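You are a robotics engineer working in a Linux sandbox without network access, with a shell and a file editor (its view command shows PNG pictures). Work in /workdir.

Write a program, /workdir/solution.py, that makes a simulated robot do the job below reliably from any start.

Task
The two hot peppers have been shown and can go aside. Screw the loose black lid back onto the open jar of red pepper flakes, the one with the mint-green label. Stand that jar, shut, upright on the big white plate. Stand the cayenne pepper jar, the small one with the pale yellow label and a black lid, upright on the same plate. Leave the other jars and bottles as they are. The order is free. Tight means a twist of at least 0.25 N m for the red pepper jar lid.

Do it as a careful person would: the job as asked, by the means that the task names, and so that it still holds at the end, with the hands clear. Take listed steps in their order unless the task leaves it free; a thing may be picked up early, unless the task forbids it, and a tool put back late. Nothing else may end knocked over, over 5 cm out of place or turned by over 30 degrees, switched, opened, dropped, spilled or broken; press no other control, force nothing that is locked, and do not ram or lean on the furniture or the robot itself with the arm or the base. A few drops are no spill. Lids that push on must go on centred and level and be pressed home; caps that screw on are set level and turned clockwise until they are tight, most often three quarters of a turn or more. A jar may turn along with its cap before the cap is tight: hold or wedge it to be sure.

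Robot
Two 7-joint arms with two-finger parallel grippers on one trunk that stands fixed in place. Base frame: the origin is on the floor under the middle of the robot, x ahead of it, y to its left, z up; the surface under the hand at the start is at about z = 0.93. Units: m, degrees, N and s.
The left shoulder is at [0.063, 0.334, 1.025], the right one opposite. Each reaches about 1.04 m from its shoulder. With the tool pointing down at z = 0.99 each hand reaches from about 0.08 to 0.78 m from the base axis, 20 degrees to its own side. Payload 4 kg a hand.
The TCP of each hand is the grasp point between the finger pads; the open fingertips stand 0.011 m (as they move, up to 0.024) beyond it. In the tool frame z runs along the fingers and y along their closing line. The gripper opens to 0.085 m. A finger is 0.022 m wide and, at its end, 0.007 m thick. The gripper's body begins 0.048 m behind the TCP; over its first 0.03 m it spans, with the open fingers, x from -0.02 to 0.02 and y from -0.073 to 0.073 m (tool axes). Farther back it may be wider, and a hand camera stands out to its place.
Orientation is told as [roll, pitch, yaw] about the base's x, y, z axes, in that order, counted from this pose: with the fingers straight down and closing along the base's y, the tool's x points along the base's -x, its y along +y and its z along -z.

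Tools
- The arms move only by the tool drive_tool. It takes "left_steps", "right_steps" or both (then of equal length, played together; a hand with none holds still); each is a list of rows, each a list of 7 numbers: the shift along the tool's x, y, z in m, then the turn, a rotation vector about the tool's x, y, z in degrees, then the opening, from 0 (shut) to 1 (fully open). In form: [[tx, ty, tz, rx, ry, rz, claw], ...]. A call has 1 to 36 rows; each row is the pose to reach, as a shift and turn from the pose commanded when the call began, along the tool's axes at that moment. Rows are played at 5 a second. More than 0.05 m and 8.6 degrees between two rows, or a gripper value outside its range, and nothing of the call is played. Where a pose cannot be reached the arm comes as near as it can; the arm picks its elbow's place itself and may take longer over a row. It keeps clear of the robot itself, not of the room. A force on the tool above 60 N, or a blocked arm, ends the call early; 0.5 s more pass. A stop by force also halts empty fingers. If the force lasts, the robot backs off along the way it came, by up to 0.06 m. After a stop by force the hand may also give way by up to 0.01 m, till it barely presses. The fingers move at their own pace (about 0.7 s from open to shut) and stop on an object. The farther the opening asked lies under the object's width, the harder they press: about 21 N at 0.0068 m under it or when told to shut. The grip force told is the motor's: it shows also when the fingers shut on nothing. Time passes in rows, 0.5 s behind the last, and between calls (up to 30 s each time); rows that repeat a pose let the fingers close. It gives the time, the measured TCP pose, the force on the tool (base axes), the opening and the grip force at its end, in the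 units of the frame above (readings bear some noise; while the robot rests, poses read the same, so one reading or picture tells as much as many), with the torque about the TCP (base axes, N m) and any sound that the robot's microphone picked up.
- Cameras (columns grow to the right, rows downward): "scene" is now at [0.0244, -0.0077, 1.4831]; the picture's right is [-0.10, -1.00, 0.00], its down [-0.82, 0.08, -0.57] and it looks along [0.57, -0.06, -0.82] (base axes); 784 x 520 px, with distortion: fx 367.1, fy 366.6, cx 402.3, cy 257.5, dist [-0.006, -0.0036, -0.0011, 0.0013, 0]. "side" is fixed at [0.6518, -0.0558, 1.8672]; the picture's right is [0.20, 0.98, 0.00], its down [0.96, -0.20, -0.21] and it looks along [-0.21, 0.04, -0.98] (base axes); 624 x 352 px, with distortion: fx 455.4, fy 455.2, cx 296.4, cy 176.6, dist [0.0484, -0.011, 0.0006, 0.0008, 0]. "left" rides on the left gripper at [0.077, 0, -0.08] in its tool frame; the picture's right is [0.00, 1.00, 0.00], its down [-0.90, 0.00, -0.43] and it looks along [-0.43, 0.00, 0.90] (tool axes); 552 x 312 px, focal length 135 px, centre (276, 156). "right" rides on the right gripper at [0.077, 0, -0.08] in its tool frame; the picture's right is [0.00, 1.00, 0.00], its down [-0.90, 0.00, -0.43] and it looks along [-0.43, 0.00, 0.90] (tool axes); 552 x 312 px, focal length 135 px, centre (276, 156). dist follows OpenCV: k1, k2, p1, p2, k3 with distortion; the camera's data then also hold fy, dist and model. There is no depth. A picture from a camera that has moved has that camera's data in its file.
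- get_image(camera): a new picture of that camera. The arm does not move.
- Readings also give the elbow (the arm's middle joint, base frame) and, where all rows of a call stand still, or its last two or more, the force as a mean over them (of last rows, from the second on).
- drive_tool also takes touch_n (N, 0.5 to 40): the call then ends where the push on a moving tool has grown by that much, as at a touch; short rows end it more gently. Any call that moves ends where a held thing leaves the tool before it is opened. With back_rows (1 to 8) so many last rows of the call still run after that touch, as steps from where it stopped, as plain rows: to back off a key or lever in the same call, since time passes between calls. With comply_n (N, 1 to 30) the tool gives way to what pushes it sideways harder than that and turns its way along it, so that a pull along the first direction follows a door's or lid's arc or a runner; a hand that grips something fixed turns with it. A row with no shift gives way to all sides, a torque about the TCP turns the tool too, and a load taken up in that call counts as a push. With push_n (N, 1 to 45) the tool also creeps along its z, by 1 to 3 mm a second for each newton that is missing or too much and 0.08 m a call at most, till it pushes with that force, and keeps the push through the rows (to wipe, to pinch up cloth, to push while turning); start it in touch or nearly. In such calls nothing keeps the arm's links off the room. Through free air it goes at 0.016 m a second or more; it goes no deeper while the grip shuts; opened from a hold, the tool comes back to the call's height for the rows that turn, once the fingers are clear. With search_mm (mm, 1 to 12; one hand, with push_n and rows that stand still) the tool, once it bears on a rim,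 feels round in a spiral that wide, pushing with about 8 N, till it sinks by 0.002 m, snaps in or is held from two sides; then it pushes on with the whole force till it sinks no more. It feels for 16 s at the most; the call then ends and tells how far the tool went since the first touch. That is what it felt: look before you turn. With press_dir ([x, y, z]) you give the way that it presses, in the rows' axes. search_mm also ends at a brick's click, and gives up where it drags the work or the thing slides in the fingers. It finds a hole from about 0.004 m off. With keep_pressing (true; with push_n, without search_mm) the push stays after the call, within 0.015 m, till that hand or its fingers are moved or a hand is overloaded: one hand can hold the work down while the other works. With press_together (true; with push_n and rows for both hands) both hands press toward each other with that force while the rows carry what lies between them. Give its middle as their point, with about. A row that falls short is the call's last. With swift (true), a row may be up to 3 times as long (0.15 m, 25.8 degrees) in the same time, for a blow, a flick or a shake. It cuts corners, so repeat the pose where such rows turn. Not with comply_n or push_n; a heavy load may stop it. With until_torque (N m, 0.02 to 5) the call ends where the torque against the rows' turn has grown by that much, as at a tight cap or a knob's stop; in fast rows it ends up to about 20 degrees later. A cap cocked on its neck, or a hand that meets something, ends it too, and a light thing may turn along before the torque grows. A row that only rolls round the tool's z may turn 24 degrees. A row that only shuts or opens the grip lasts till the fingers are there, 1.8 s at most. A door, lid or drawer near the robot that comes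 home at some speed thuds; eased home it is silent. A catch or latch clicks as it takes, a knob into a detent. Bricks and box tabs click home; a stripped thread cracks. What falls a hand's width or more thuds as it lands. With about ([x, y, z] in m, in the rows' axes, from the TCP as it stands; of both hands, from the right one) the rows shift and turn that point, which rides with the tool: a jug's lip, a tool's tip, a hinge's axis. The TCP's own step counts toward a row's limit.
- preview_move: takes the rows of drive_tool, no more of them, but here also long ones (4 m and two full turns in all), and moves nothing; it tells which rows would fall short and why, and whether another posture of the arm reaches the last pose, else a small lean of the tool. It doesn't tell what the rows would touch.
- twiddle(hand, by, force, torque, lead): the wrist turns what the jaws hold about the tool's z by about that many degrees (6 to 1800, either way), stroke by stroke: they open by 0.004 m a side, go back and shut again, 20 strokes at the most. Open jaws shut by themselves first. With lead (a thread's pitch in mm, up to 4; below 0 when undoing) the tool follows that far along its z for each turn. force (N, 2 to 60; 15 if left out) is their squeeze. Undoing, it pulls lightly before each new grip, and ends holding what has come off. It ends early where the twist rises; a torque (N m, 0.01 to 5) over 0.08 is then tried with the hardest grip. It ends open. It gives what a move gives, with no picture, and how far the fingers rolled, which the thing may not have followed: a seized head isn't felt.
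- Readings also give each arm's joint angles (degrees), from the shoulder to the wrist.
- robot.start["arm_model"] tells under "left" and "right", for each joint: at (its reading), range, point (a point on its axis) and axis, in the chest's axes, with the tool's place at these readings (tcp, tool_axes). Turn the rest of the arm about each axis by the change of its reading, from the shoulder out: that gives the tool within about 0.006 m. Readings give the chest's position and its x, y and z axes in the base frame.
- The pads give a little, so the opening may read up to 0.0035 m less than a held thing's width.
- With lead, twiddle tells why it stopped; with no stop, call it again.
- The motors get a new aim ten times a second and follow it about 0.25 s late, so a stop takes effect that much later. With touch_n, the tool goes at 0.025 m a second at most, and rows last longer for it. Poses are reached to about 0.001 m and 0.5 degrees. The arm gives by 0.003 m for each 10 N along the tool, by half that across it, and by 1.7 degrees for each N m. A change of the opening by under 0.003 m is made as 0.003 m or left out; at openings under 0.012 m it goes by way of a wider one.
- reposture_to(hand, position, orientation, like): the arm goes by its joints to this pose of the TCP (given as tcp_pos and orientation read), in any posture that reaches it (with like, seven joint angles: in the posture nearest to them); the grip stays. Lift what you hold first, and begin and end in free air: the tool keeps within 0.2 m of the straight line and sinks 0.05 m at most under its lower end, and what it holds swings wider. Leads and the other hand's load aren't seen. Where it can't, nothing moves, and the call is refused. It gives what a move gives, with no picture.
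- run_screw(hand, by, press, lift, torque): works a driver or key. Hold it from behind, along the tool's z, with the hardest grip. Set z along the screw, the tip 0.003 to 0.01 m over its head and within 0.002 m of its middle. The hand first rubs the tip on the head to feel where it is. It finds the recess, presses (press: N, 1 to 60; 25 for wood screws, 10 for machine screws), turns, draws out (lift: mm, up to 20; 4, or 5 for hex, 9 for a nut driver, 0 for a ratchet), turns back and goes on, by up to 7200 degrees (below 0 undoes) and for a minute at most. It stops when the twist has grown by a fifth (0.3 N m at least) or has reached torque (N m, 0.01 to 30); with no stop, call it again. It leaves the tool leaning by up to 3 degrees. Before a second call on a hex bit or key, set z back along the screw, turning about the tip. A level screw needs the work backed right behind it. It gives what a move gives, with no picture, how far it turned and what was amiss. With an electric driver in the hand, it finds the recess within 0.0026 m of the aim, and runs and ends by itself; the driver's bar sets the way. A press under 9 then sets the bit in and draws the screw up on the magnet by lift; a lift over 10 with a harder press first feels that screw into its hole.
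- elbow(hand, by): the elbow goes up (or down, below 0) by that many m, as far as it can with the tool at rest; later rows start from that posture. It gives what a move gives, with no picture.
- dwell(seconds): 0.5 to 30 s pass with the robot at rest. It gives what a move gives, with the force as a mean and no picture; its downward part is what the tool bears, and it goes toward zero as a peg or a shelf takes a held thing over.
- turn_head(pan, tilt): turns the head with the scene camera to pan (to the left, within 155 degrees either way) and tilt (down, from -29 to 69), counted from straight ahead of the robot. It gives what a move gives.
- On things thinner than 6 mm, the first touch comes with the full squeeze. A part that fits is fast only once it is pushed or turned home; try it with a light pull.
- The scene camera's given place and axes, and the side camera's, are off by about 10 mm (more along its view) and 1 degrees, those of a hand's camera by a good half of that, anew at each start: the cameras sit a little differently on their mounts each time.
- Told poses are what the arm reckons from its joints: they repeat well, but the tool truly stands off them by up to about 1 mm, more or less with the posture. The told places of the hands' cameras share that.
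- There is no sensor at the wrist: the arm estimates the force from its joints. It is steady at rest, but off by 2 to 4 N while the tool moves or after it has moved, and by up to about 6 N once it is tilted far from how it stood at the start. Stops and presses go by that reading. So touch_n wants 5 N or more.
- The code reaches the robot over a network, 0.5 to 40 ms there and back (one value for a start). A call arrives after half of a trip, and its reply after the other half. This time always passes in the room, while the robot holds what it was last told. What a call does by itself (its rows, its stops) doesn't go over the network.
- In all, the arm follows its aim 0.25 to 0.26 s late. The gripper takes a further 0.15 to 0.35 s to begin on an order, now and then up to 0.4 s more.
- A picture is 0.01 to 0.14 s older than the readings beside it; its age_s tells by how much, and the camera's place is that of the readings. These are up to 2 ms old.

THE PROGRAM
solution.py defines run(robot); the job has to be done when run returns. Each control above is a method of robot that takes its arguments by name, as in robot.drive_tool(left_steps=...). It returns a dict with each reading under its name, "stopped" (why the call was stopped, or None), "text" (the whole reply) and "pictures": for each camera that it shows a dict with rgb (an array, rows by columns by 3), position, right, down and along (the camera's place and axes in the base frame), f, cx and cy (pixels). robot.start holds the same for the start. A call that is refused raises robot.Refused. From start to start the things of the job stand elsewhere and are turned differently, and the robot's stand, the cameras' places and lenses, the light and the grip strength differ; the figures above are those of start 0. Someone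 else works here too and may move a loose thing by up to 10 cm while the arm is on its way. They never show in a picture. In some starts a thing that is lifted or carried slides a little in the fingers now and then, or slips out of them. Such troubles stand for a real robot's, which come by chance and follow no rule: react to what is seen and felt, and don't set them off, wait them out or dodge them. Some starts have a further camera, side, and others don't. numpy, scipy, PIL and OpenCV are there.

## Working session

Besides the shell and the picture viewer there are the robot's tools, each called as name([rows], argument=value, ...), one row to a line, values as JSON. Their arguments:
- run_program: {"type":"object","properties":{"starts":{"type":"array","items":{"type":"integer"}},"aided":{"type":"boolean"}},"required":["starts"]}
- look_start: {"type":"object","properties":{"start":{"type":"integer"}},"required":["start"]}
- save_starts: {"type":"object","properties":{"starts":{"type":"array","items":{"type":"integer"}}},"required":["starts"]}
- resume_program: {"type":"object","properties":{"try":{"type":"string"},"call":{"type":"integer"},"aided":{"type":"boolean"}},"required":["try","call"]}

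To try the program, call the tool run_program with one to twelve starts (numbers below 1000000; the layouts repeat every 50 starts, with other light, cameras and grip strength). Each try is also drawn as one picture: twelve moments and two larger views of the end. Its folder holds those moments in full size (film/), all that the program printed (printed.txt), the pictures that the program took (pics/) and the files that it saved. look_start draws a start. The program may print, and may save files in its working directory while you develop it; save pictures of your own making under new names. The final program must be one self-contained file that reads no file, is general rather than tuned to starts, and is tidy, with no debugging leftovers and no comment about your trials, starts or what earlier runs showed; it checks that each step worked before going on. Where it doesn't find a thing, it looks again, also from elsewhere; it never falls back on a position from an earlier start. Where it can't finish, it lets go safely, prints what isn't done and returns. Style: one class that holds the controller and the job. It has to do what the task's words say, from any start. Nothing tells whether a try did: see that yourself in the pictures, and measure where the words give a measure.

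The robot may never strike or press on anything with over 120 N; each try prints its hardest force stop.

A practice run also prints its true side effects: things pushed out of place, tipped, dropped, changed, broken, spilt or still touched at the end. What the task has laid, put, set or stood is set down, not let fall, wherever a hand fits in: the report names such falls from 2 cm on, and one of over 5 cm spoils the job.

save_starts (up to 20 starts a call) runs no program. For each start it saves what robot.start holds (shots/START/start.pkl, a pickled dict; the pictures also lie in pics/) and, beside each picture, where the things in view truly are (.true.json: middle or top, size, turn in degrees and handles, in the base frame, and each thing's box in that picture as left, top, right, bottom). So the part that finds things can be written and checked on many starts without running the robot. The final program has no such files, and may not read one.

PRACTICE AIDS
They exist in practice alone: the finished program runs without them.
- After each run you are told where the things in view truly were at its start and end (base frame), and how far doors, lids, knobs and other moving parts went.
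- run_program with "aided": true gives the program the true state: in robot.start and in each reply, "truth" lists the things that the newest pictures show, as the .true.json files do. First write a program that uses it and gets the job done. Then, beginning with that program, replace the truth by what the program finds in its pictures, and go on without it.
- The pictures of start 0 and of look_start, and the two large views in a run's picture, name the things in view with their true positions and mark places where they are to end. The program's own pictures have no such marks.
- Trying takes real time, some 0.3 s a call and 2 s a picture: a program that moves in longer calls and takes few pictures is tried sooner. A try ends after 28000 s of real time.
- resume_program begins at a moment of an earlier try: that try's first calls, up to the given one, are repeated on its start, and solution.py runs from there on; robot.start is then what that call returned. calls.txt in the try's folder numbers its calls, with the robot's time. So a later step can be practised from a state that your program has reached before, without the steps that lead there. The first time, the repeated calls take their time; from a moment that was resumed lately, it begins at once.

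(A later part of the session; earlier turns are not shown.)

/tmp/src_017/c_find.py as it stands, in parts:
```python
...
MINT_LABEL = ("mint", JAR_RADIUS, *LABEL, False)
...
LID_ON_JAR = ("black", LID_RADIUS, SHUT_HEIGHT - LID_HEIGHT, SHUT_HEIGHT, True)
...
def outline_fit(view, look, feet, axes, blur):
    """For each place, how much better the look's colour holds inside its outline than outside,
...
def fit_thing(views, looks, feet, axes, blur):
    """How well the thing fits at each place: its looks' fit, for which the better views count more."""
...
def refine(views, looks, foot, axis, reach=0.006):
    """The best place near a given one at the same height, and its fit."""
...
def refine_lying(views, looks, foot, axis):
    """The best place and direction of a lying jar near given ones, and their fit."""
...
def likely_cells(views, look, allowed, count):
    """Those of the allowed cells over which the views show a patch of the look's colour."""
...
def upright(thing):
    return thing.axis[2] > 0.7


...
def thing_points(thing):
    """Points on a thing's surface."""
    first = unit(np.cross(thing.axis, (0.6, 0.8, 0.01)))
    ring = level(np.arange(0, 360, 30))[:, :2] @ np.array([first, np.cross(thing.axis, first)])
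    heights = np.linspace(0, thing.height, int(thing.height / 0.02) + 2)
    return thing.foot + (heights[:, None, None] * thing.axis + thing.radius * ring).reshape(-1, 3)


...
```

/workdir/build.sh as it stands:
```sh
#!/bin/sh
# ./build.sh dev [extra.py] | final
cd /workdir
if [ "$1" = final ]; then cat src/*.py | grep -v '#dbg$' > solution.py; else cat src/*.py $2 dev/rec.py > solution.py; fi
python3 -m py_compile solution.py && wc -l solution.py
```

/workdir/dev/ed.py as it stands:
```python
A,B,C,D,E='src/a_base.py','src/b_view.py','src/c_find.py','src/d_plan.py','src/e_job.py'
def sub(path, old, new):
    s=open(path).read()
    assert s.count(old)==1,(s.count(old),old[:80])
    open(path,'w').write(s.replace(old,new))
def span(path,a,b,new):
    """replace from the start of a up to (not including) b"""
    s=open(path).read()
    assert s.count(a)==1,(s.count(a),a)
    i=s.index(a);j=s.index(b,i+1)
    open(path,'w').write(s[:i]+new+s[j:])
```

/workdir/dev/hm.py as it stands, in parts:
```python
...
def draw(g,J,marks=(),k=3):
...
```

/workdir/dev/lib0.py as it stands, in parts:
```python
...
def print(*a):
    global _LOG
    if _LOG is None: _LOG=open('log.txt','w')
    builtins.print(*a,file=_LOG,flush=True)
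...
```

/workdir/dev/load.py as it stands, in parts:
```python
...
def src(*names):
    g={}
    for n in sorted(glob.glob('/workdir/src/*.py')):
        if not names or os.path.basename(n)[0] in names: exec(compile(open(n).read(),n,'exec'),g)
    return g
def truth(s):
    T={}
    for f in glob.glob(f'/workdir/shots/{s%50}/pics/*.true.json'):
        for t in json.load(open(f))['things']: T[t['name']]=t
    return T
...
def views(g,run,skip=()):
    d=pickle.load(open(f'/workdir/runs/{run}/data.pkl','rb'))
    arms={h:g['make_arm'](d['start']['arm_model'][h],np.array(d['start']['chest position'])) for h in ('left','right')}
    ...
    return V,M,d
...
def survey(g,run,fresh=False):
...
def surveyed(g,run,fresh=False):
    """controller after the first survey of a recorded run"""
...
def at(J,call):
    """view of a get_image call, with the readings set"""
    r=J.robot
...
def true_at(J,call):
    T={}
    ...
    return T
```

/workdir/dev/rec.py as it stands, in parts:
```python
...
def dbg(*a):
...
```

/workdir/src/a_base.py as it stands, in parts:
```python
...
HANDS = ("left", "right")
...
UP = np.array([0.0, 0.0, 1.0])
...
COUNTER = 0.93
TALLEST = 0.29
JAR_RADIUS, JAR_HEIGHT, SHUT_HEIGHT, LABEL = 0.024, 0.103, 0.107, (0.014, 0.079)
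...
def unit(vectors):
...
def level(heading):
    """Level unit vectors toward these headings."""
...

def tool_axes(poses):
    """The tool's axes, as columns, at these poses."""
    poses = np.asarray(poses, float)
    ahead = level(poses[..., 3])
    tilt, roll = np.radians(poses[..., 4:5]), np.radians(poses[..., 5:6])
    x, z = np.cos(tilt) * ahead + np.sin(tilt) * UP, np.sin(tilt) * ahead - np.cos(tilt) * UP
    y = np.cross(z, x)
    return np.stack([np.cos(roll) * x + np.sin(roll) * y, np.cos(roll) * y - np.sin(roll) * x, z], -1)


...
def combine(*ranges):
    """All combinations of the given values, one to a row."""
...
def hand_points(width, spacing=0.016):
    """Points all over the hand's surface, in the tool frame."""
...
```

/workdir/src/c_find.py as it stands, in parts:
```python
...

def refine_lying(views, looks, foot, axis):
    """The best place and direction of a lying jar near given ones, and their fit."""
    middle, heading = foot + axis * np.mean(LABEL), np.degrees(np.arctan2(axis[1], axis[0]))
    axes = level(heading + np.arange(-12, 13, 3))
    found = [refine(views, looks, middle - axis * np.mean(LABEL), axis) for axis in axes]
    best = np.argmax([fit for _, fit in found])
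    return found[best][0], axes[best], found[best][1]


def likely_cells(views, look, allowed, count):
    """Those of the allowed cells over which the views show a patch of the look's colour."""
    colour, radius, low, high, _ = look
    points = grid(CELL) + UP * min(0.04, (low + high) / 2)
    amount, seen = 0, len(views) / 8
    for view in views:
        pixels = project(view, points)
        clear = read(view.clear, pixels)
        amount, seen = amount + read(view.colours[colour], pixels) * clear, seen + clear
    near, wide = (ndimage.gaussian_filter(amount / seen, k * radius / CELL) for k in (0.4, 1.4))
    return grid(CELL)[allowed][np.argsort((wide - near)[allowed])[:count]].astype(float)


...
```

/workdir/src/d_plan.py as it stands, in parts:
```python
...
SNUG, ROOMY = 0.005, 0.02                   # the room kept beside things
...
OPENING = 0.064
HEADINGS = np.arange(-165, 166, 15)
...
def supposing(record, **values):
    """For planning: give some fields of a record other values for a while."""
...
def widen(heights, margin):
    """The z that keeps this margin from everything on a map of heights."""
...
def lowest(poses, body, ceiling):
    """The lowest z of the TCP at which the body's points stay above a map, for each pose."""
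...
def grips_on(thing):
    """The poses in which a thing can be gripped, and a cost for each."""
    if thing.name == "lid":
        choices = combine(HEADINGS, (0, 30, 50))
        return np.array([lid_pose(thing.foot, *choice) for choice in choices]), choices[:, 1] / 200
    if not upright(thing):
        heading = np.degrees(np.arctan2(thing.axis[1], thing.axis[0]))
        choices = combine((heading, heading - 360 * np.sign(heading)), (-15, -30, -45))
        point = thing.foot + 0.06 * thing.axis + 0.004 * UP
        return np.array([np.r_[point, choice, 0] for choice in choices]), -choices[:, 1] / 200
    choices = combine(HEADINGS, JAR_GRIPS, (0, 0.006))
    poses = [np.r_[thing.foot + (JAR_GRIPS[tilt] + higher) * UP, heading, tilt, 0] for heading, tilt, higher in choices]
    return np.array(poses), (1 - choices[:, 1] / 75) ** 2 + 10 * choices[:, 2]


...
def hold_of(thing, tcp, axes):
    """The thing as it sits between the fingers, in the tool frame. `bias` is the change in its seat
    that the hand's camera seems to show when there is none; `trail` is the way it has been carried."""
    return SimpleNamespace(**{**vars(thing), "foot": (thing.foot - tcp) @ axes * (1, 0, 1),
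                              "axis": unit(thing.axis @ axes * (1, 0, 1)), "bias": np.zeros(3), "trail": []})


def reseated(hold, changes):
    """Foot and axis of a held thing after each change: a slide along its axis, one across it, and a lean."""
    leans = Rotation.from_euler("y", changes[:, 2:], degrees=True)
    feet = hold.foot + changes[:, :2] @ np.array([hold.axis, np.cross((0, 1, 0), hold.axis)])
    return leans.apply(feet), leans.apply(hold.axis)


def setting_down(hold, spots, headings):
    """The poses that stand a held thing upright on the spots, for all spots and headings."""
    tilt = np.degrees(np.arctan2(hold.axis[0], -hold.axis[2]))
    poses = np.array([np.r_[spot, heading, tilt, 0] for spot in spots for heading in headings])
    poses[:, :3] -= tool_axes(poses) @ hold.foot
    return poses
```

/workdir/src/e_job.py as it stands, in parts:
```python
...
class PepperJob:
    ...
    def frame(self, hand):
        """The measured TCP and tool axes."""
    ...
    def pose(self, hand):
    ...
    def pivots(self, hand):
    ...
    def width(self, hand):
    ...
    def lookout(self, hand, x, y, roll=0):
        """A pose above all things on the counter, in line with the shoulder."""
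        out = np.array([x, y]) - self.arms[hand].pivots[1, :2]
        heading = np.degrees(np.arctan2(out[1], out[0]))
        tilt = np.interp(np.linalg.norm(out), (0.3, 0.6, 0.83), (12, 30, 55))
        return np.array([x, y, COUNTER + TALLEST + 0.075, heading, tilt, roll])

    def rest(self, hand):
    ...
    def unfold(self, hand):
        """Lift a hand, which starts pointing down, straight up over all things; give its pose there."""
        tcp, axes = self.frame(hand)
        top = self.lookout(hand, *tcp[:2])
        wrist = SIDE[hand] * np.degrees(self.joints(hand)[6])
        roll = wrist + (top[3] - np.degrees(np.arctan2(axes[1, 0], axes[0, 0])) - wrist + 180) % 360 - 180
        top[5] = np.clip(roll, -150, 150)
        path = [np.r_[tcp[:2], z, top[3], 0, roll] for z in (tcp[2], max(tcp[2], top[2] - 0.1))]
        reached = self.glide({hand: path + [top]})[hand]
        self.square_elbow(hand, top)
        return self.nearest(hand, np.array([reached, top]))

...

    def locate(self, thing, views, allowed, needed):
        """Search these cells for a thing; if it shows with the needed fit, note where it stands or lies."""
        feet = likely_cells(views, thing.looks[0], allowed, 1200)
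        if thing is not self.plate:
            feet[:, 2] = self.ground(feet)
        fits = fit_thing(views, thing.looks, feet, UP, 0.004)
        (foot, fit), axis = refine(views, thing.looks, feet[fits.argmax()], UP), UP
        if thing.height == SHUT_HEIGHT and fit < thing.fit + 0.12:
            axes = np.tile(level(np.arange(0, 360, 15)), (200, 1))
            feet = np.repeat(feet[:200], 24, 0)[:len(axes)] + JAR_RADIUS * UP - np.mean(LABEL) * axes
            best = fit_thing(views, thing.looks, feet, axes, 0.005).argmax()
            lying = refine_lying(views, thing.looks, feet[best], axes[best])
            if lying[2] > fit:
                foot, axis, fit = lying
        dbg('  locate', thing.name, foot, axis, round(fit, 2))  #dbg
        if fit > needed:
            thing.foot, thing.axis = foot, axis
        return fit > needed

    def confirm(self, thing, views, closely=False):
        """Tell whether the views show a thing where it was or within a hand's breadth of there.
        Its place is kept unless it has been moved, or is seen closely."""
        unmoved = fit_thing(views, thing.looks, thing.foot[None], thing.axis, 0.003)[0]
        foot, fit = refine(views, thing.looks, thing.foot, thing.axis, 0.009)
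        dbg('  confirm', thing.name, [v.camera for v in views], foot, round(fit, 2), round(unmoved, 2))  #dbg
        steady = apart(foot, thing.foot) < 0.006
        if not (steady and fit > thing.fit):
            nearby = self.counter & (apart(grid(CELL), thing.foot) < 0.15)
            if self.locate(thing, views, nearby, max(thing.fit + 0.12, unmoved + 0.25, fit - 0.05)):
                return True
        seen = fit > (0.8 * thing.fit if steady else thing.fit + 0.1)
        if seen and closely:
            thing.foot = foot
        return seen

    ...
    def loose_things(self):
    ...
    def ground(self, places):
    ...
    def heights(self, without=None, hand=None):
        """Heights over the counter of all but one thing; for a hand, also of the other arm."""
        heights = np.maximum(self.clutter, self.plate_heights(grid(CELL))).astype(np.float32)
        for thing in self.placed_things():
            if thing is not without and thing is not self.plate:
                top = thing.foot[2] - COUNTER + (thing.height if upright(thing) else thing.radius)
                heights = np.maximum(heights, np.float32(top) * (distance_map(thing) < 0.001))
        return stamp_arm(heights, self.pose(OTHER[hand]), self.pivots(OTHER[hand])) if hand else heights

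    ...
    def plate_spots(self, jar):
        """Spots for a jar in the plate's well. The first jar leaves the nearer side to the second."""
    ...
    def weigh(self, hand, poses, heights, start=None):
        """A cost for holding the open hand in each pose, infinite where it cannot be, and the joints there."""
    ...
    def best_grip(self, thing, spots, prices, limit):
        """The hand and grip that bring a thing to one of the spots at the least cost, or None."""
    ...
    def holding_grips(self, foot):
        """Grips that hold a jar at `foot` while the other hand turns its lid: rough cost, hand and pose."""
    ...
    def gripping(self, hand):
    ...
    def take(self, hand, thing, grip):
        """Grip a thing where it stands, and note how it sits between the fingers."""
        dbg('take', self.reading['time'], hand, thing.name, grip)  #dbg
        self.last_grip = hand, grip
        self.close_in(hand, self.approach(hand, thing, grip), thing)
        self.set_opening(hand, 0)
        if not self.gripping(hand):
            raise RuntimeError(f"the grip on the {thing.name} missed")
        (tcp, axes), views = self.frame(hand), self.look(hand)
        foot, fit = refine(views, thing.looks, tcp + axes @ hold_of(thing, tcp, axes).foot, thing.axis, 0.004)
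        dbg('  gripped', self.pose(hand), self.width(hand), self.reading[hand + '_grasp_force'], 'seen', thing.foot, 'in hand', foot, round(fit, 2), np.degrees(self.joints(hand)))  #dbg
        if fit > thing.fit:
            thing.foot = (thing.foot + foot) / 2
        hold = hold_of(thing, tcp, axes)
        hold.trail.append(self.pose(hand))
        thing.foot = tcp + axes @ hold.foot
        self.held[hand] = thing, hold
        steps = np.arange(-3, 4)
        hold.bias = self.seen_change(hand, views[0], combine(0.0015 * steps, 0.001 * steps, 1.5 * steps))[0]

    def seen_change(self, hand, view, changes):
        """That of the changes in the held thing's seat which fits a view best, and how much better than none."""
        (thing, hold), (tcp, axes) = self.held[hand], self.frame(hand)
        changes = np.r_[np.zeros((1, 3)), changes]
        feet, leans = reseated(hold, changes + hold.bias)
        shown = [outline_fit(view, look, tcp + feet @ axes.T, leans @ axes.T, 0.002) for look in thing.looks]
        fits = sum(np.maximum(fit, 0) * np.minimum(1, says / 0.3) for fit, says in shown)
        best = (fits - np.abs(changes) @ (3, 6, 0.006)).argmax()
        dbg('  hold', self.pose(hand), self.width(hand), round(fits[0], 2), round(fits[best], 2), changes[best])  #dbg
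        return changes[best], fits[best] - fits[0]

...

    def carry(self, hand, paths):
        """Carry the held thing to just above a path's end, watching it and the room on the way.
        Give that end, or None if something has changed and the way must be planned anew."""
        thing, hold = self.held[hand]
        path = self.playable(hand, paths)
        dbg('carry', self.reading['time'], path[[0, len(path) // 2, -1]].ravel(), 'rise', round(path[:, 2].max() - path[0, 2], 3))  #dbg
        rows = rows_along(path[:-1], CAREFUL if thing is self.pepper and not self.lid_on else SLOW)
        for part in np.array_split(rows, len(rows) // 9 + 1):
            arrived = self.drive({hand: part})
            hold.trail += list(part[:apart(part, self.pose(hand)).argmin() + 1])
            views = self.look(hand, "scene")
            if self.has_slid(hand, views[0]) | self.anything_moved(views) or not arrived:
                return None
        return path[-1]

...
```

```bash
cd /workdir && cat > /tmp/e2.py <<'EOF'
import sys;sys.path.insert(0,'dev')
from ed import *
span(E,"    def seen_change(","    def carry(",'''    def seen_slide(self, hand, view, along, across):
        """Of the held thing's slides along its axis and across it, that which fits a view best,
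        in the tool frame, and how much better it fits than none."""
        (thing, hold), (tcp, axes) = self.held[hand], self.frame(hand)
        amounts = np.r_[np.zeros((1, 2)), combine(along, across)]
        slides = amounts @ np.array([hold.axis, np.cross((0, 1, 0), hold.axis)])
        feet = tcp + (hold.foot + hold.bias + slides) @ axes.T
        shown = [outline_fit(view, look, feet, np.tile(axes @ hold.axis, (len(feet), 1)), 0.002)
                 for look in thing.looks]
        fits = sum(np.maximum(fit, 0) * np.minimum(1, says / 0.3) for fit, says in shown)
        best = (fits - np.abs(amounts) @ (3, 6)).argmax()
        dbg('  hold', self.pose(hand), self.width(hand), round(fits[0], 2), round(fits[best], 2), amounts[best])  #dbg
        return slides[best], fits[best] - fits[0]

    def has_slid(self, hand, view):
        """Tell whether the held thing sits otherwise than it did, and note how it sits now."""
        thing, hold = self.held[hand]
        if not self.gripping(hand):
            raise RuntimeError(f"the {thing.name} slipped out of the fingers")
        slide, gain = self.seen_slide(hand, view, 0.002 * np.arange(-14, 2), 0.002 * np.arange(-8, 9))
        if gain < (0.36 if thing is self.lid else 0.25) or np.linalg.norm(slide) < 0.005:
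            return False
        hold.foot = hold.foot + slide
        dbg('slid', slide, round(gain, 2))  #dbg
        return True

''')
sub(E,'''        steps = np.arange(-3, 4)
        hold.bias = self.seen_change(hand, views[0], combine(0.0015 * steps, 0.001 * steps, 1.5 * steps))[0]
''','''        hold.bias = self.seen_slide(hand, views[0], 0.0015 * np.arange(-3, 4), 0.001 * np.arange(-3, 4))[0]
''')
span(D,"def reseated(","def setting_down(","")
sub(D,'''`bias` is the change in its seat
    that the hand's camera seems to show when there is none; `trail` is the way it has been carried."""''','''`bias` is the slide that the hand's
    camera seems to show when there is none; `trail` is the way that the thing has been carried."""''')
EOF
python3 /tmp/e2.py; grep -n "reseated\|seen_change" src/*.py
grep -v -E 'creep|capping at|every row' runs/020_start345/log.txt | sed 's/  */ /g; s/the force on the tool changed.*/TOUCH/' | grep -A16 'TROUBLE' | cut -c1-200 | head -40
cat > dev/t15.py <<'EOF'
import sys;sys.path.insert(0,'dev')
from load import *
g=src();g['dbg']=lambda *a:None
J,V=surveyed(g,'020_start345');g['dbg']=print
globals().update({k:v for k,v in g.items() if not k.startswith('__')})
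J.within_reach=lambda *a:True
J.lid_on=J.tight=True
J.pepper.foot=np.array([0.3982,-0.3221,0.9605]);J.pepper.axis=np.array([0.1045,-0.9945,0])
grips,pr=grips_on(J.pepper)
for h in HANDS:
    H=J.heights(J.pepper,h)
    print(h,J.weigh(h,grips,H)[0]);print(lowest(grips,hand_points(OPENING),widen(H,SNUG))-grips[:,2])
print(grips)
print(J.best_grip(J.pepper,*J.plate_spots(J.pepper),np.inf))
EOF
python3 dev/t15.py
```

```text
TROUBLE 325.7 the red pepper jar is not where it was put
 confirm plate ['scene', 'left', 'right'] [ 0.4158 -0.3214 0.93 ] 0.73 0.72
 confirm red pepper jar ['scene', 'left', 'right'] [ 0.383 -0.3648 0.9365] 0.08 0.01
 locate red pepper jar [ 0.398 -0.3221 0.9605] [ 0.1045 -0.9945 0. ] 0.31
 confirm cayenne jar ['scene', 'left', 'right'] [0.5974 0.2322 0.93 ] 0.7 0.72
 locate plate [ 0.4155 -0.3193 0.93 ] [0. 0. 1.] 0.53
 locate red pepper jar [ 0.3992 -0.3123 0.9605] [-0. -1. 0.] 0.38
 locate cayenne jar [0.5973 0.2318 0.93 ] [0. 0. 1.] 0.65
survey 370.8 {'left': [-3.8, -2.2, 0.6, 0.1, 0.2, 0.7], 'right': [1.4, 3.2, 2.8, -0.0, 0.1, 0.3], 'scene': [1.4, -3.6, -2.7, -0.0, 0.7, 1.1]}
serve 370.8 red pepper jar
serve 370.8 cayenne jar
 rehearse left [ 0.5973 0.2318 0.99 15. 60. 0. ] inf
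 rehearse left [ 0.5973 0.2318 0.99 45. 60. 0. ] 0.0
 option left [ 0.5973 0.2318 0.99 45. 60. 0. ] 0.04 1.48 to [ 0.4545 -0.3193 0.9965 -30. 60. 0. ] rise 0.037
take 370.8 left cayenne jar [ 0.5973 0.2318 0.99 45. 60. 0. ]
 confirm cayenne jar ['left', 'scene'] [0.5959 0.2318 0.93 ] 0.69 0.71
 confirm plate ['left', 'scene'] [ 0.4158 -0.3216 0.93 ] 0.77 0.76
left [inf inf inf inf inf inf]
[0.561 0.593 0.63  0.561 0.593 0.63 ]
right [inf inf inf inf inf inf]
[0.008 0.008 0.006 0.008 0.008 0.006]
[[  0.404  -0.382   0.965 -84.001 -15.      0.   ]
 [  0.404  -0.382   0.965 -84.001 -30.      0.   ]
 [  0.404  -0.382   0.965 -84.001 -45.      0.   ]
 [  0.404  -0.382   0.965 275.999 -15.      0.   ]
 [  0.404  -0.382   0.965 275.999 -30.      0.   ]
 [  0.404  -0.382   0.965 275.999 -45.      0.   ]]
None
```

```bash
cd /workdir && cat > /tmp/e3.py <<'EOF'
import sys;sys.path.insert(0,'dev')
from ed import *
span(C,"def refine_lying(","def likely_cells(","")
span(E,"    def locate(","    def confirm(",'''    def laid(self, middles, headings):
        """Feet and axes of jars that lie with the middles of their labels over these places, at all headings."""
        ways = np.tile(level(headings), (len(middles), 1))
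        feet = np.repeat(middles, len(headings), 0) - np.mean(LABEL) * ways
        heads = feet + SHUT_HEIGHT * ways
        for ends in (feet, heads):
            ends[:, 2] = self.ground(ends) + JAR_RADIUS
        return feet, unit(heads - feet)

    def locate(self, thing, views, allowed, needed):
        """Search these cells for a thing; if it shows with the needed fit, note where it stands or lies."""
        places = likely_cells(views, thing.looks[0], allowed, 1200)
        if thing is not self.plate:
            places[:, 2] = self.ground(places)
        best = fit_thing(views, thing.looks, places, UP, 0.004).argmax()
        found = [(*refine(views, thing.looks, places[best], UP), UP)]
        if thing.height == SHUT_HEIGHT and found[0][1] < thing.fit + 0.12:
            feet, axes = self.laid(places[:200], np.arange(0, 360, 15))
            best = fit_thing(views, thing.looks, feet, axes, 0.005).argmax()
            near = self.laid([feet[best] + np.mean(LABEL) * axes[best]], bearing(axes[best]) + np.arange(-12, 13, 3))
            found += [(*refine(views, thing.looks, foot, axis), axis) for foot, axis in zip(*near)]
        foot, fit, axis = max(found, key=lambda entry: entry[1])
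        dbg('  locate', thing.name, foot, axis, round(fit, 2))  #dbg
        if fit > needed:
            thing.foot, thing.axis = foot, axis
        return fit > needed

''')
sub(A,'''def tool_axes(poses):''','''def bearing(vector):
    """The heading toward which a vector points."""
    return np.degrees(np.arctan2(vector[1], vector[0]))


def tool_axes(poses):''')
sub(E,'''        out = np.array([x, y]) - self.arms[hand].pivots[1, :2]
        heading = np.degrees(np.arctan2(out[1], out[0]))
''','''        out = np.array([x, y]) - self.arms[hand].pivots[1, :2]
''')
sub(E,"COUNTER + TALLEST + 0.075, heading, tilt, roll])","COUNTER + TALLEST + 0.075, bearing(out), tilt, roll])")
sub(E,"(top[3] - np.degrees(np.arctan2(axes[1, 0], axes[0, 0])) - wrist + 180)","(top[3] - bearing(axes[:, 0]) - wrist + 180)")
sub(E,'''                top = thing.foot[2] - COUNTER + (thing.height if upright(thing) else thing.radius)
''','''                top = thing_points(thing)[:, 2].max() - COUNTER
''')
sub(D,'''        heading = np.degrees(np.arctan2(thing.axis[1], thing.axis[0]))
        choices = combine((heading, heading - 360 * np.sign(heading)), (-15, -30, -45))
        point = thing.foot + 0.06 * thing.axis + 0.004 * UP
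        return np.array([np.r_[point, choice, 0] for choice in choices]), -choices[:, 1] / 200
''','''        heading = bearing(thing.axis)
        choices = combine((heading, heading - 360 * np.sign(heading)), (-15, -30, -45), (0.004, 0.009, 0.014))
        poses = [np.r_[thing.foot + 0.06 * thing.axis + higher * UP, way, tilt, 0] for way, tilt, higher in choices]
        return np.array(poses), -choices[:, 1] / 200 + 30 * choices[:, 2]
''')
EOF
python3 /tmp/e3.py; cat > dev/t15.py <<'EOF'
import sys;sys.path.insert(0,'dev')
from load import *
g=src();g['dbg']=lambda *a:None
J,V=surveyed(g,'020_start345');g['dbg']=print
globals().update({k:v for k,v in g.items() if not k.startswith('__')})
J.within_reach=lambda *a:True
J.lid_on=J.tight=True;J.pepper.looks=[MINT_LABEL,LID_ON_JAR]
r0=J.reading
calls=[i+1 for i,(n,k,o) in enumerate(J.robot.calls) if n=='get_image' and 290<i<345]
V=[at(J,c) for c in calls];print(len(V))
J.locate(J.pepper,V,J.counter,.3)
T=true_at(J,345);c=np.array(T['red pepper jar']['centre']);a=unit(np.array(T['red pepper jar lid']['centre'])-c);print(c-.0515*a,a)
J.reading=r0
grips,pr=grips_on(J.pepper)
for h in HANDS:
    H=J.heights(J.pepper,h)
    print(h,J.weigh(h,grips,H)[0]);print(lowest(grips,hand_points(OPENING),widen(H,SNUG))-grips[:,2])
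print(J.best_grip(J.pepper,*J.plate_spots(J.pepper),np.inf))
EOF
python3 dev/t15.py
```

```text
33
  locate red pepper jar [ 0.4   -0.313  0.961] [ 0.    -0.992  0.127] 0.41
[ 0.401 -0.313  0.959] [-0.021 -0.989  0.147]
left [inf inf inf inf inf inf inf inf inf inf inf inf inf inf inf inf inf inf]
[0.553 0.548 0.543 0.64  0.635 0.63  0.674 0.669 0.664 0.553 0.548 0.543 0.64  0.635 0.63  0.674 0.669 0.664]
right [0.45 0.15 0.15 0.45 0.15 0.15 0.45 0.15 0.15  inf  inf  inf  inf  inf  inf  inf  inf  inf]
[-0.002 -0.007 -0.012 -0.003 -0.008 -0.013 -0.006 -0.011 -0.016 -0.002 -0.007 -0.012 -0.003 -0.008 -0.013 -0.006 -0.011 -0.016]
  rehearse right [  0.4    -0.372   0.977 -90.    -15.      0.   ] 0.02
  option right [  0.4    -0.372   0.977 -90.    -15.      0.   ] 0.5 0.52 to [  0.396  -0.346   0.998 -90.     67.719   0.   ] rise 0.041
('right', array([  0.4  ,  -0.372,   0.977, -90.   , -15.   ,   0.   ]))
```

```bash
cd /workdir && ls runs | tr '\n' ' ' | cut -c1-1500; ls shots/9/pics; python3 - <<'EOF'
import cv2,numpy as np
ims=[cv2.imread(f'/workdir/shots/{s}/pics/000_scene.png') for s in (9,44,18,47)]
cv2.imwrite('/workdir/pics/v.png',np.vstack([np.hstack(ims[:2]),np.hstack(ims[2:])]))
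EOF
cat dev/hm.py
```

```text
004_start0 005_start0 005_start18 005_start33 005_start9 006_start0 006_start18 006_start33 006_start9 007_start8 008_start8 009_start8 010_start104 010_start113 010_start13 010_start31 010_start4 010_start54 010_start63 010_start81 011_start209 011_start213 011_start214 011_start218 011_start221 011_start236 011_start244 011_start247 012_start13 013_start13 014_start13 014_start4 015_start13 016_start13 017_start104 017_start13 017_start54 017_start63 018_start104 018_start113 018_start209 018_start218 019_start300 019_start301 019_start302 019_start303 019_start305 019_start306 019_start307 019_start310 019_start311 019_start312 019_start314 019_start315 020_start317 020_start320 020_start321 020_start322 020_start323 020_start327 020_start333 020_start336 020_start339 020_start343 020_start345 020_start349 
000_left.json
000_left.png
000_left.true.json
000_right.json
000_right.png
000_right.true.json
000_scene.json
000_scene.png
000_scene.true.json
000_side.json
000_side.png
000_side.true.json
import sys;sys.path.insert(0,'dev')
from load import *
def draw(g,J,marks=(),k=3):
    H=J.heights();im=cv2.applyColorMap(np.uint8(np.clip(H/.29,0,1)*255),cv2.COLORMAP_TURBO);im[(H==0)]=(235,235,235);im[(~J.counter)&(H==0)]=(120,120,120)
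    im=cv2.resize(im[::-1,::-1],None,fx=k,fy=k,interpolation=cv2.INTER_NEAREST)
    P=lambda p:(int((0.75-p[1])/.005*k),int((1.15-p[0])/.005*k))
    for x in np.arange(.2,1.15,.1):cv2.line(im,P((x,.75)),P((x,-.75)),(180,180,180));cv2.putText(im,'%.1f'%x,P((x,.74)),0,.4,(0,0,0))
    for y in np.arange(-.7,.71,.1):cv2.line(im,P((.15,y)),P((1.15,y)),(180,180,180));cv2.putText(im,'%.1f'%y,P((1.12,y)),0,.4,(0,0,0))
    for t in J.placed_things():cv2.circle(im,P(t.foot),int(t.radius/.005*k),(255,0,255),2);cv2.putText(im,t.name[:3],P(t.foot),0,.5,(0,0,0),2)
    for p,txt in marks:cv2.circle(im,P(p),3,(0,0,255),-1);cv2.putText(im,txt,P(p),0,.35,(0,0,0))
    return im
if __name__=='__main__':
    g=src();g['dbg']=lambda *a:None
    cv2.imwrite('pics/v.png',np.hstack([draw(g,surveyed(g,r)[0]) for r in sys.argv[1:]]))
```

View /workdir/pics/v.png

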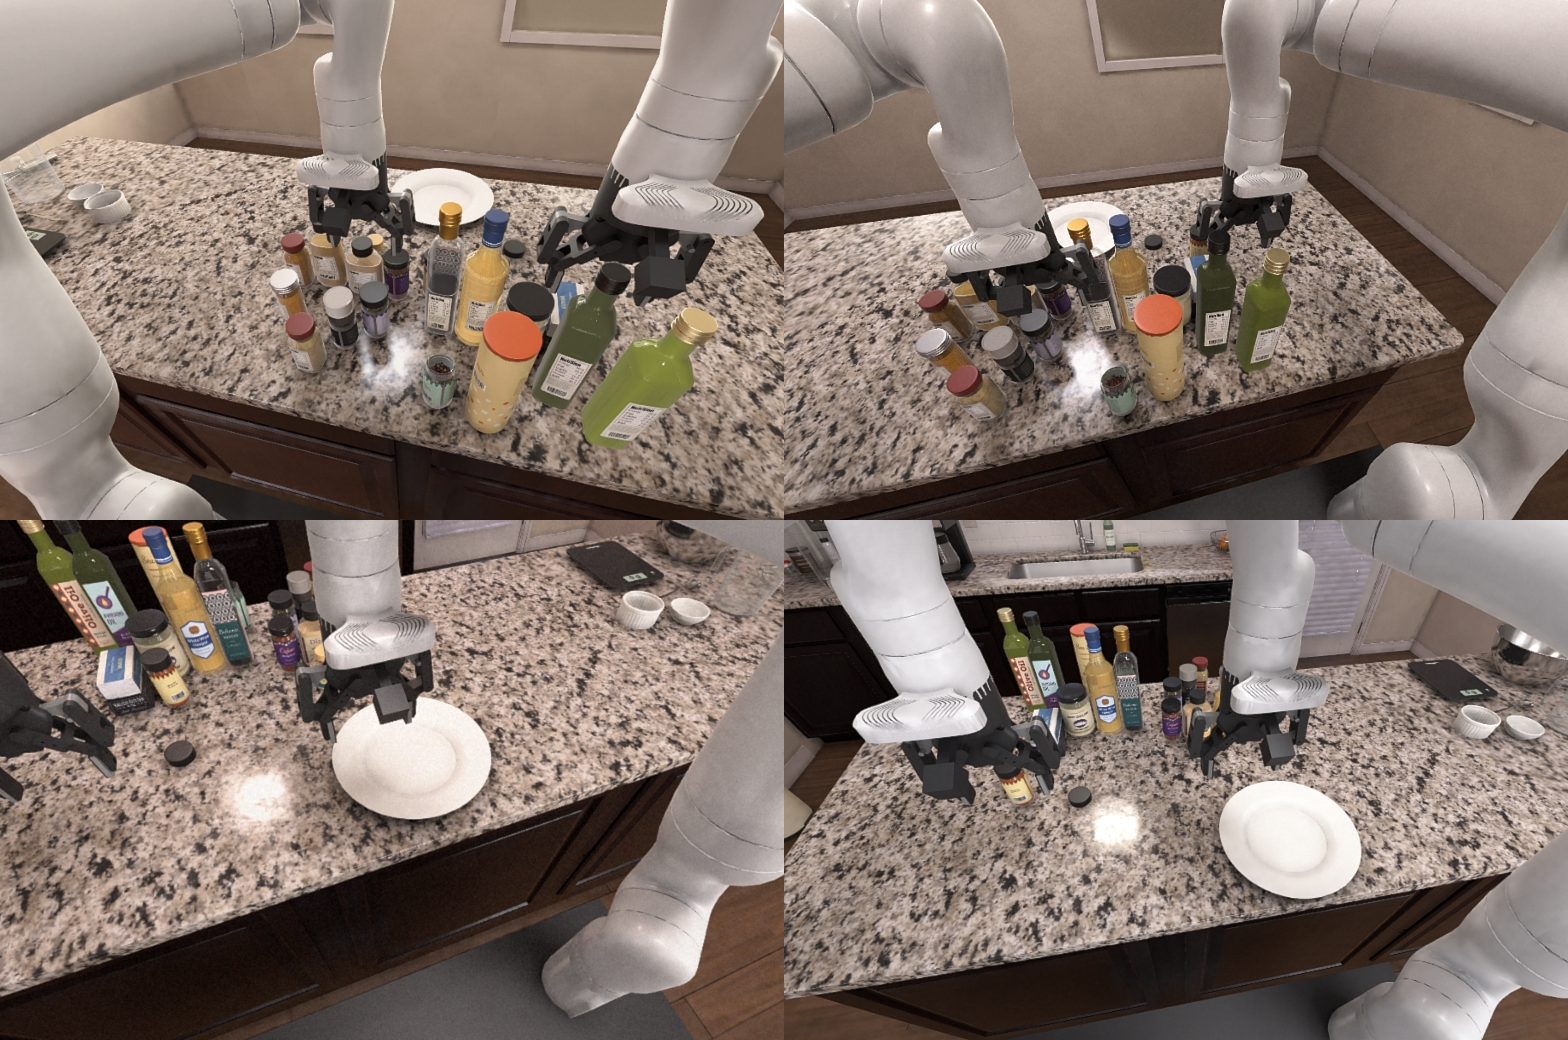

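```bash
cd /workdir && cat > dev/hard.py <<'EOF'
import sys;sys.path.insert(0,'dev')
from load import *
from hm import draw
from scipy.spatial.transform import Rotation
def state(g,name,fresh=False):
    """controller after the survey, hands at rest; cached"""
    f=f'/tmp/state_{name}.pkl';d=g.get('dbg');g['dbg']=lambda *a:None
    if os.path.exists(f) and not fresh:
        S=pickle.load(open(f,'rb'));r=type('R',(),dict(start=S['start'],Refused=Exception))();J=g['PepperJob'](r)
        J.reading=S['reading'];J.counter=S['counter'];J.clutter=S['clutter']
        for n,(foot,axis) in S['things'].items(): getattr(J,n).foot=foot;getattr(J,n).axis=axis
    else:
        if name.startswith('011'):
            J,V=survey(g,name);J.reading=dict(J.reading,time=0);J.clutter=np.full((200,300),1,np.float32);J.survey(V)
        else: J,V=surveyed(g,name)
        for h in ('left','right'):
            p=J.rest(h);q0=np.radians([-g['SIDE'][h]*p[3],10,0,60,0,100,0])
            q=g['follow'](J.arms[h],q0,np.tile(p,(1,12,1)))[0][0,-1]
            J.reading=dict(J.reading);J.reading[h+'_tcp_pos']=p[:3];J.reading[h+'_joint angles']=np.degrees(q);J.reading[h+'_orientation']=g['orientation'](p)
        rd={k:v for k,v in J.reading.items() if k not in('pictures','truth')}
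        pickle.dump(dict(start={k:v for k,v in J.robot.start.items() if k not in('pictures','truth')},reading=rd,counter=J.counter,clutter=J.clutter,things={n:(getattr(J,n).foot,getattr(J,n).axis) for n in('plate','pepper','cayenne','lid')}),open(f,'wb'))
    J.within_reach=lambda *a:True
    g['dbg']=d
    return J
HARD=['018_start209','011_start244','018_start218','011_start247']
if __name__=='__main__':
    g=src();ims=[]
    for n in HARD:
        J=state(g,n,True);im=draw(g,J,k=4)[:,150:1050][:760]
        ims.append(im);print(n,[(t.name,t.foot) for t in J.loose_things()])
    cv2.imwrite('pics/v.png',np.vstack([np.hstack(ims[:2]),np.hstack(ims[2:])]))
EOF
python3 dev/hard.py
```

```text
018_start209 [('plate', array([0.862, 0.114, 0.93 ])), ('red pepper jar', array([0.323, 0.035, 0.93 ])), ('cayenne jar', array([0.537, 0.075, 0.93 ])), ('lid', array([ 0.698, -0.079,  0.93 ]))]
011_start244 [('plate', array([0.786, 0.116, 0.93 ])), ('red pepper jar', array([0.294, 0.038, 0.93 ])), ('cayenne jar', array([ 0.603, -0.179,  0.93 ])), ('lid', array([ 0.699, -0.08 ,  0.93 ]))]
018_start218 [('plate', array([ 0.449, -0.198,  0.93 ])), ('red pepper jar', array([0.951, 0.029, 0.93 ])), ('cayenne jar', array([0.75 , 0.176, 0.93 ])), ('lid', array([0.598, 0.179, 0.93 ]))]
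011_start247 [('plate', array([ 0.374, -0.28 ,  0.93 ])), ('red pepper jar', array([0.929, 0.   , 0.93 ])), ('cayenne jar', array([0.573, 0.25 , 0.93 ])), ('lid', array([0.55 , 0.129, 0.93 ]))]
```

View /workdir/pics/v.png

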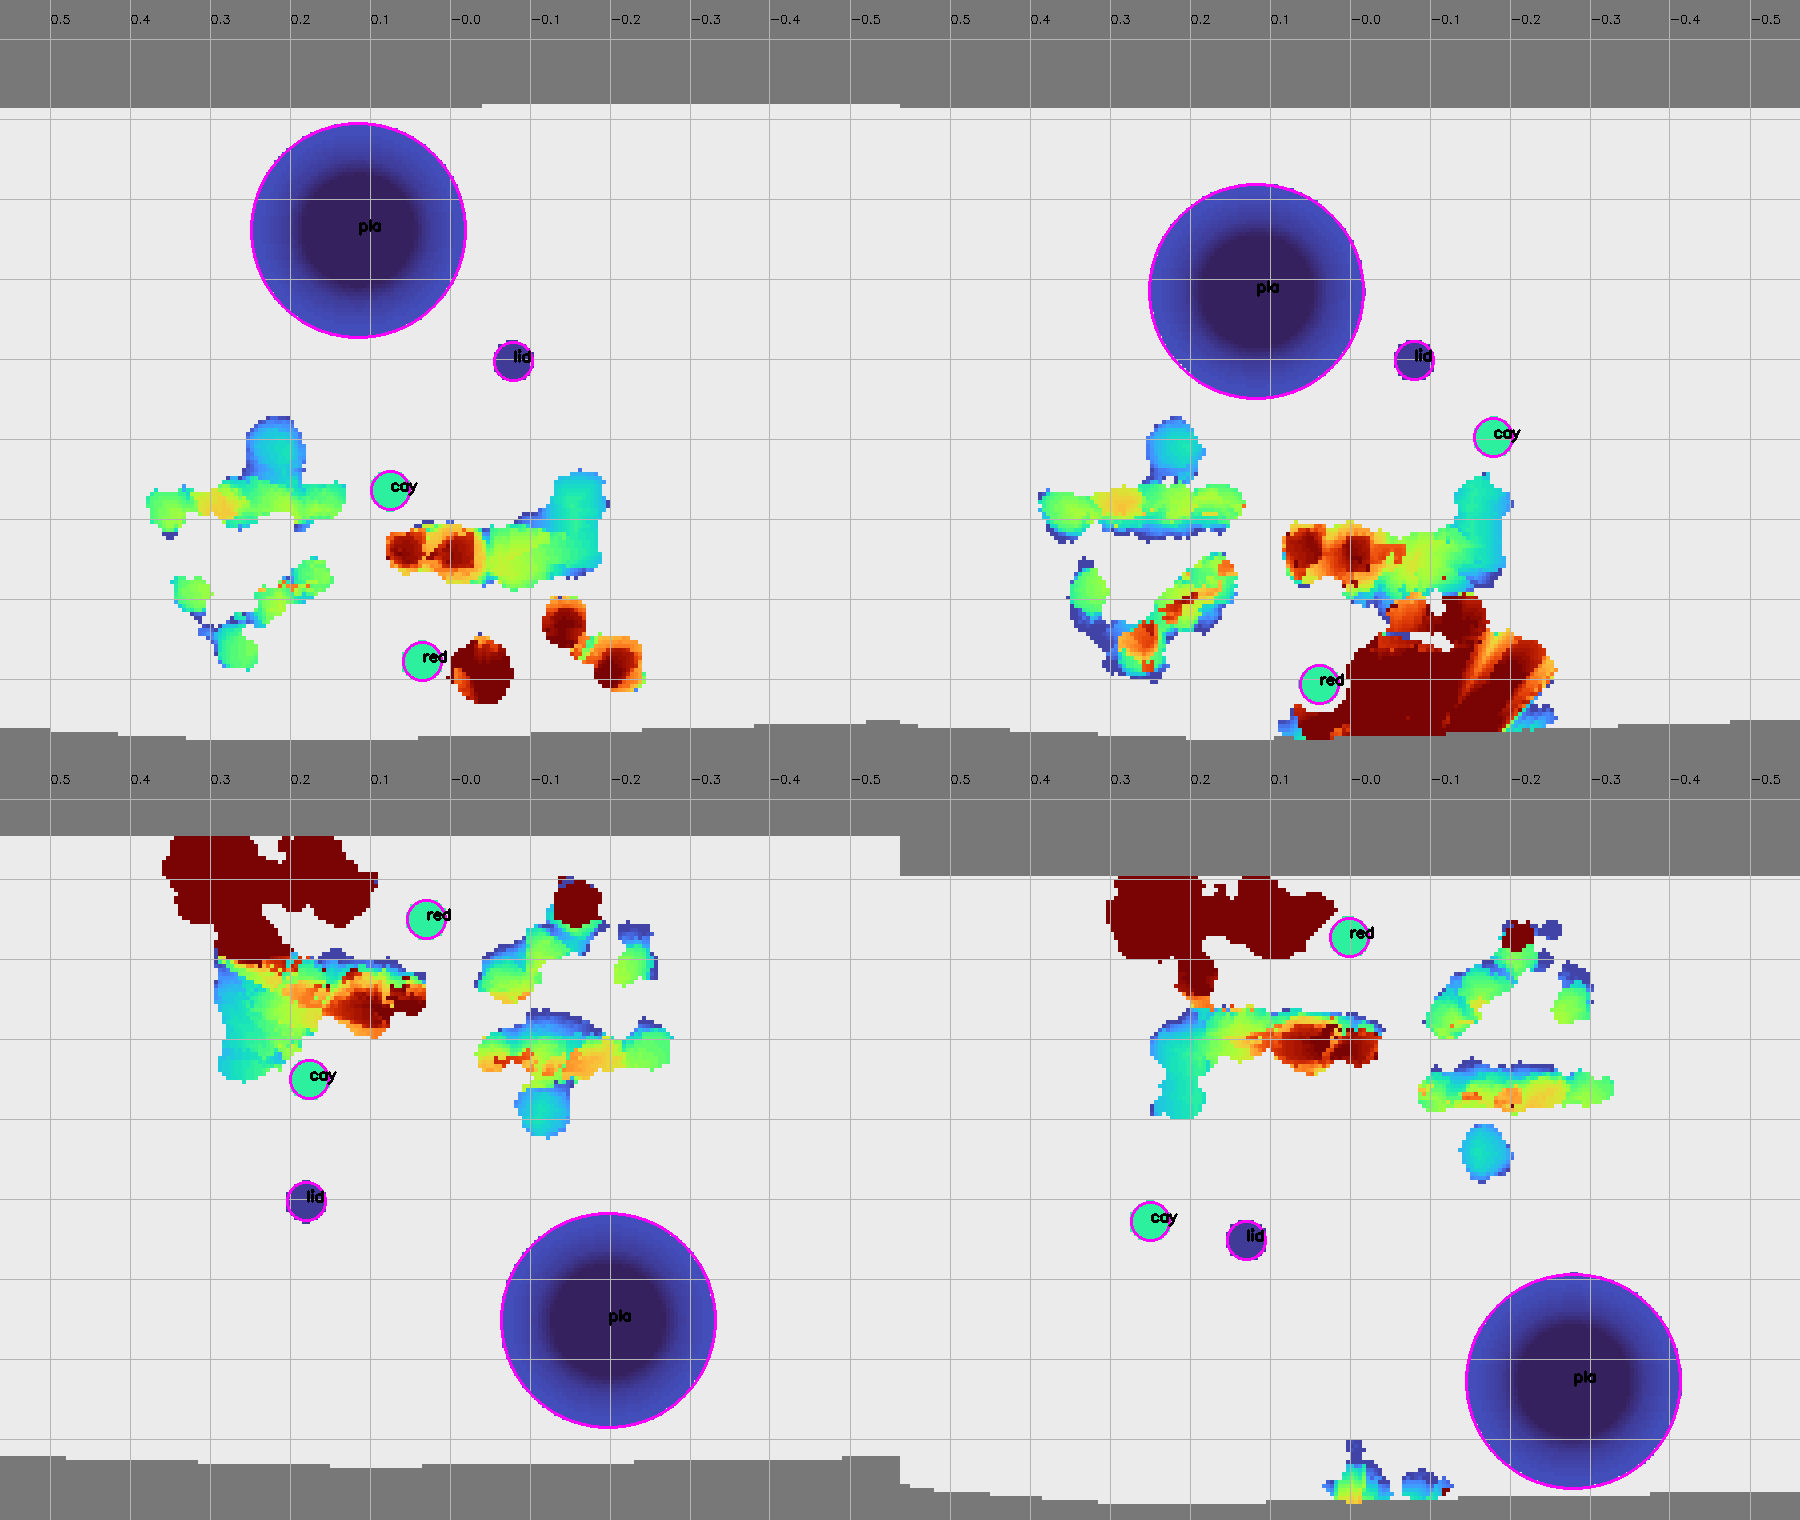

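```bash
cd /workdir && python3 - <<'EOF'
import sys;sys.path.insert(0,'dev')
from load import *
T=truth(9)
for n,t in T.items():
    if 'size' in t and not any(k in n for k in('cap','lid','head')): print(n,t.get('centre'),t['size'],t.get('turn'))
EOF
cat > dev/t16.py <<'EOF'
import sys;sys.path.insert(0,'dev')
from hard import *
g=src();g['dbg']=lambda *a:None
globals().update({k:v for k,v in g.items() if not k.startswith('__')})
J=state(g,HARD[0]);J.cayenne.foot=None;J.lid.foot=np.array([.63,.13,.93])
t=time.time()
for x in np.arange(.66,.55,-.02):
    row=''
    for y in np.arange(.12,-.11,-.02):
        with supposing(J.pepper,foot=np.array([x,y,.93])):
            c=J.holding_grips(J.pepper.foot)
        row+=' %s%4d:%.1f'%(c[0][1][0],c[0][2][3],c[0][0]) if c else '     -    '
    print('%.2f'%x,row)
print(time.time()-t)
foot=np.array([.6,-.01,.93]);J.pepper.foot=foot;H=J.heights(J.pepper)
holds=np.array([np.r_[foot+.055*UP,h,75,0] for h in HEADINGS])
for h in HANDS:
    print(h,'hold',dict((int(a),round(b,2)) for a,b in zip(HEADINGS,J.weigh(h,holds,H)[0]) if b<9))
    print(h,'turn',dict((int(a),round(b,2)) for a,b in zip(HEADINGS,J.weigh(h,np.array([np.r_[foot+.149*UP,h,0,0] for h in HEADINGS]),H)[0]) if b<9))
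EOF
python3 dev/t16.py
```

```text
red pepper jar [0.322, 0.037, 0.982] [0.048, 0.048, 0.103] None
dinner plate [0.862, 0.11, 0.942] [0.27, 0.266, 0.025] None
cayenne pepper jar [0.538, 0.076, 0.982] [0.048, 0.048, 0.103] None
avocado oil bottle [0.369, -0.14, 1.067] [0.057, 0.057, 0.273] None
balsamic vinegar bottle [0.464, 0.054, 1.062] [0.054, 0.054, 0.264] None
0.66  r 105:0.4     -         -         -         -         -         -         -         -         -         -         -    
0.64  r  90:0.2 r  90:0.2 r  90:0.3     -         -         -         -         -         -         -         -         -    
0.62  r  90:0.2 r  90:0.2 r  90:0.2 r  90:0.2 r  90:0.3     -         -         -         -         -         -         -    
0.60  r 105:0.5 r 105:0.4     -         -         -         -         -         -         -         -         -         -    
0.58      -         -         -         -         -         -         -         -         -         -         -         -    
0.56      -         -         -         -         -         -         -         -         -         -         -         -    
4.982093811035156
left hold {}
left turn {}
right hold {105: np.float64(0.0), 120: np.float64(0.0)}
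right turn {}
```

```bash
cd /workdir && ./build.sh dev
```

```text
1682 solution.py
```

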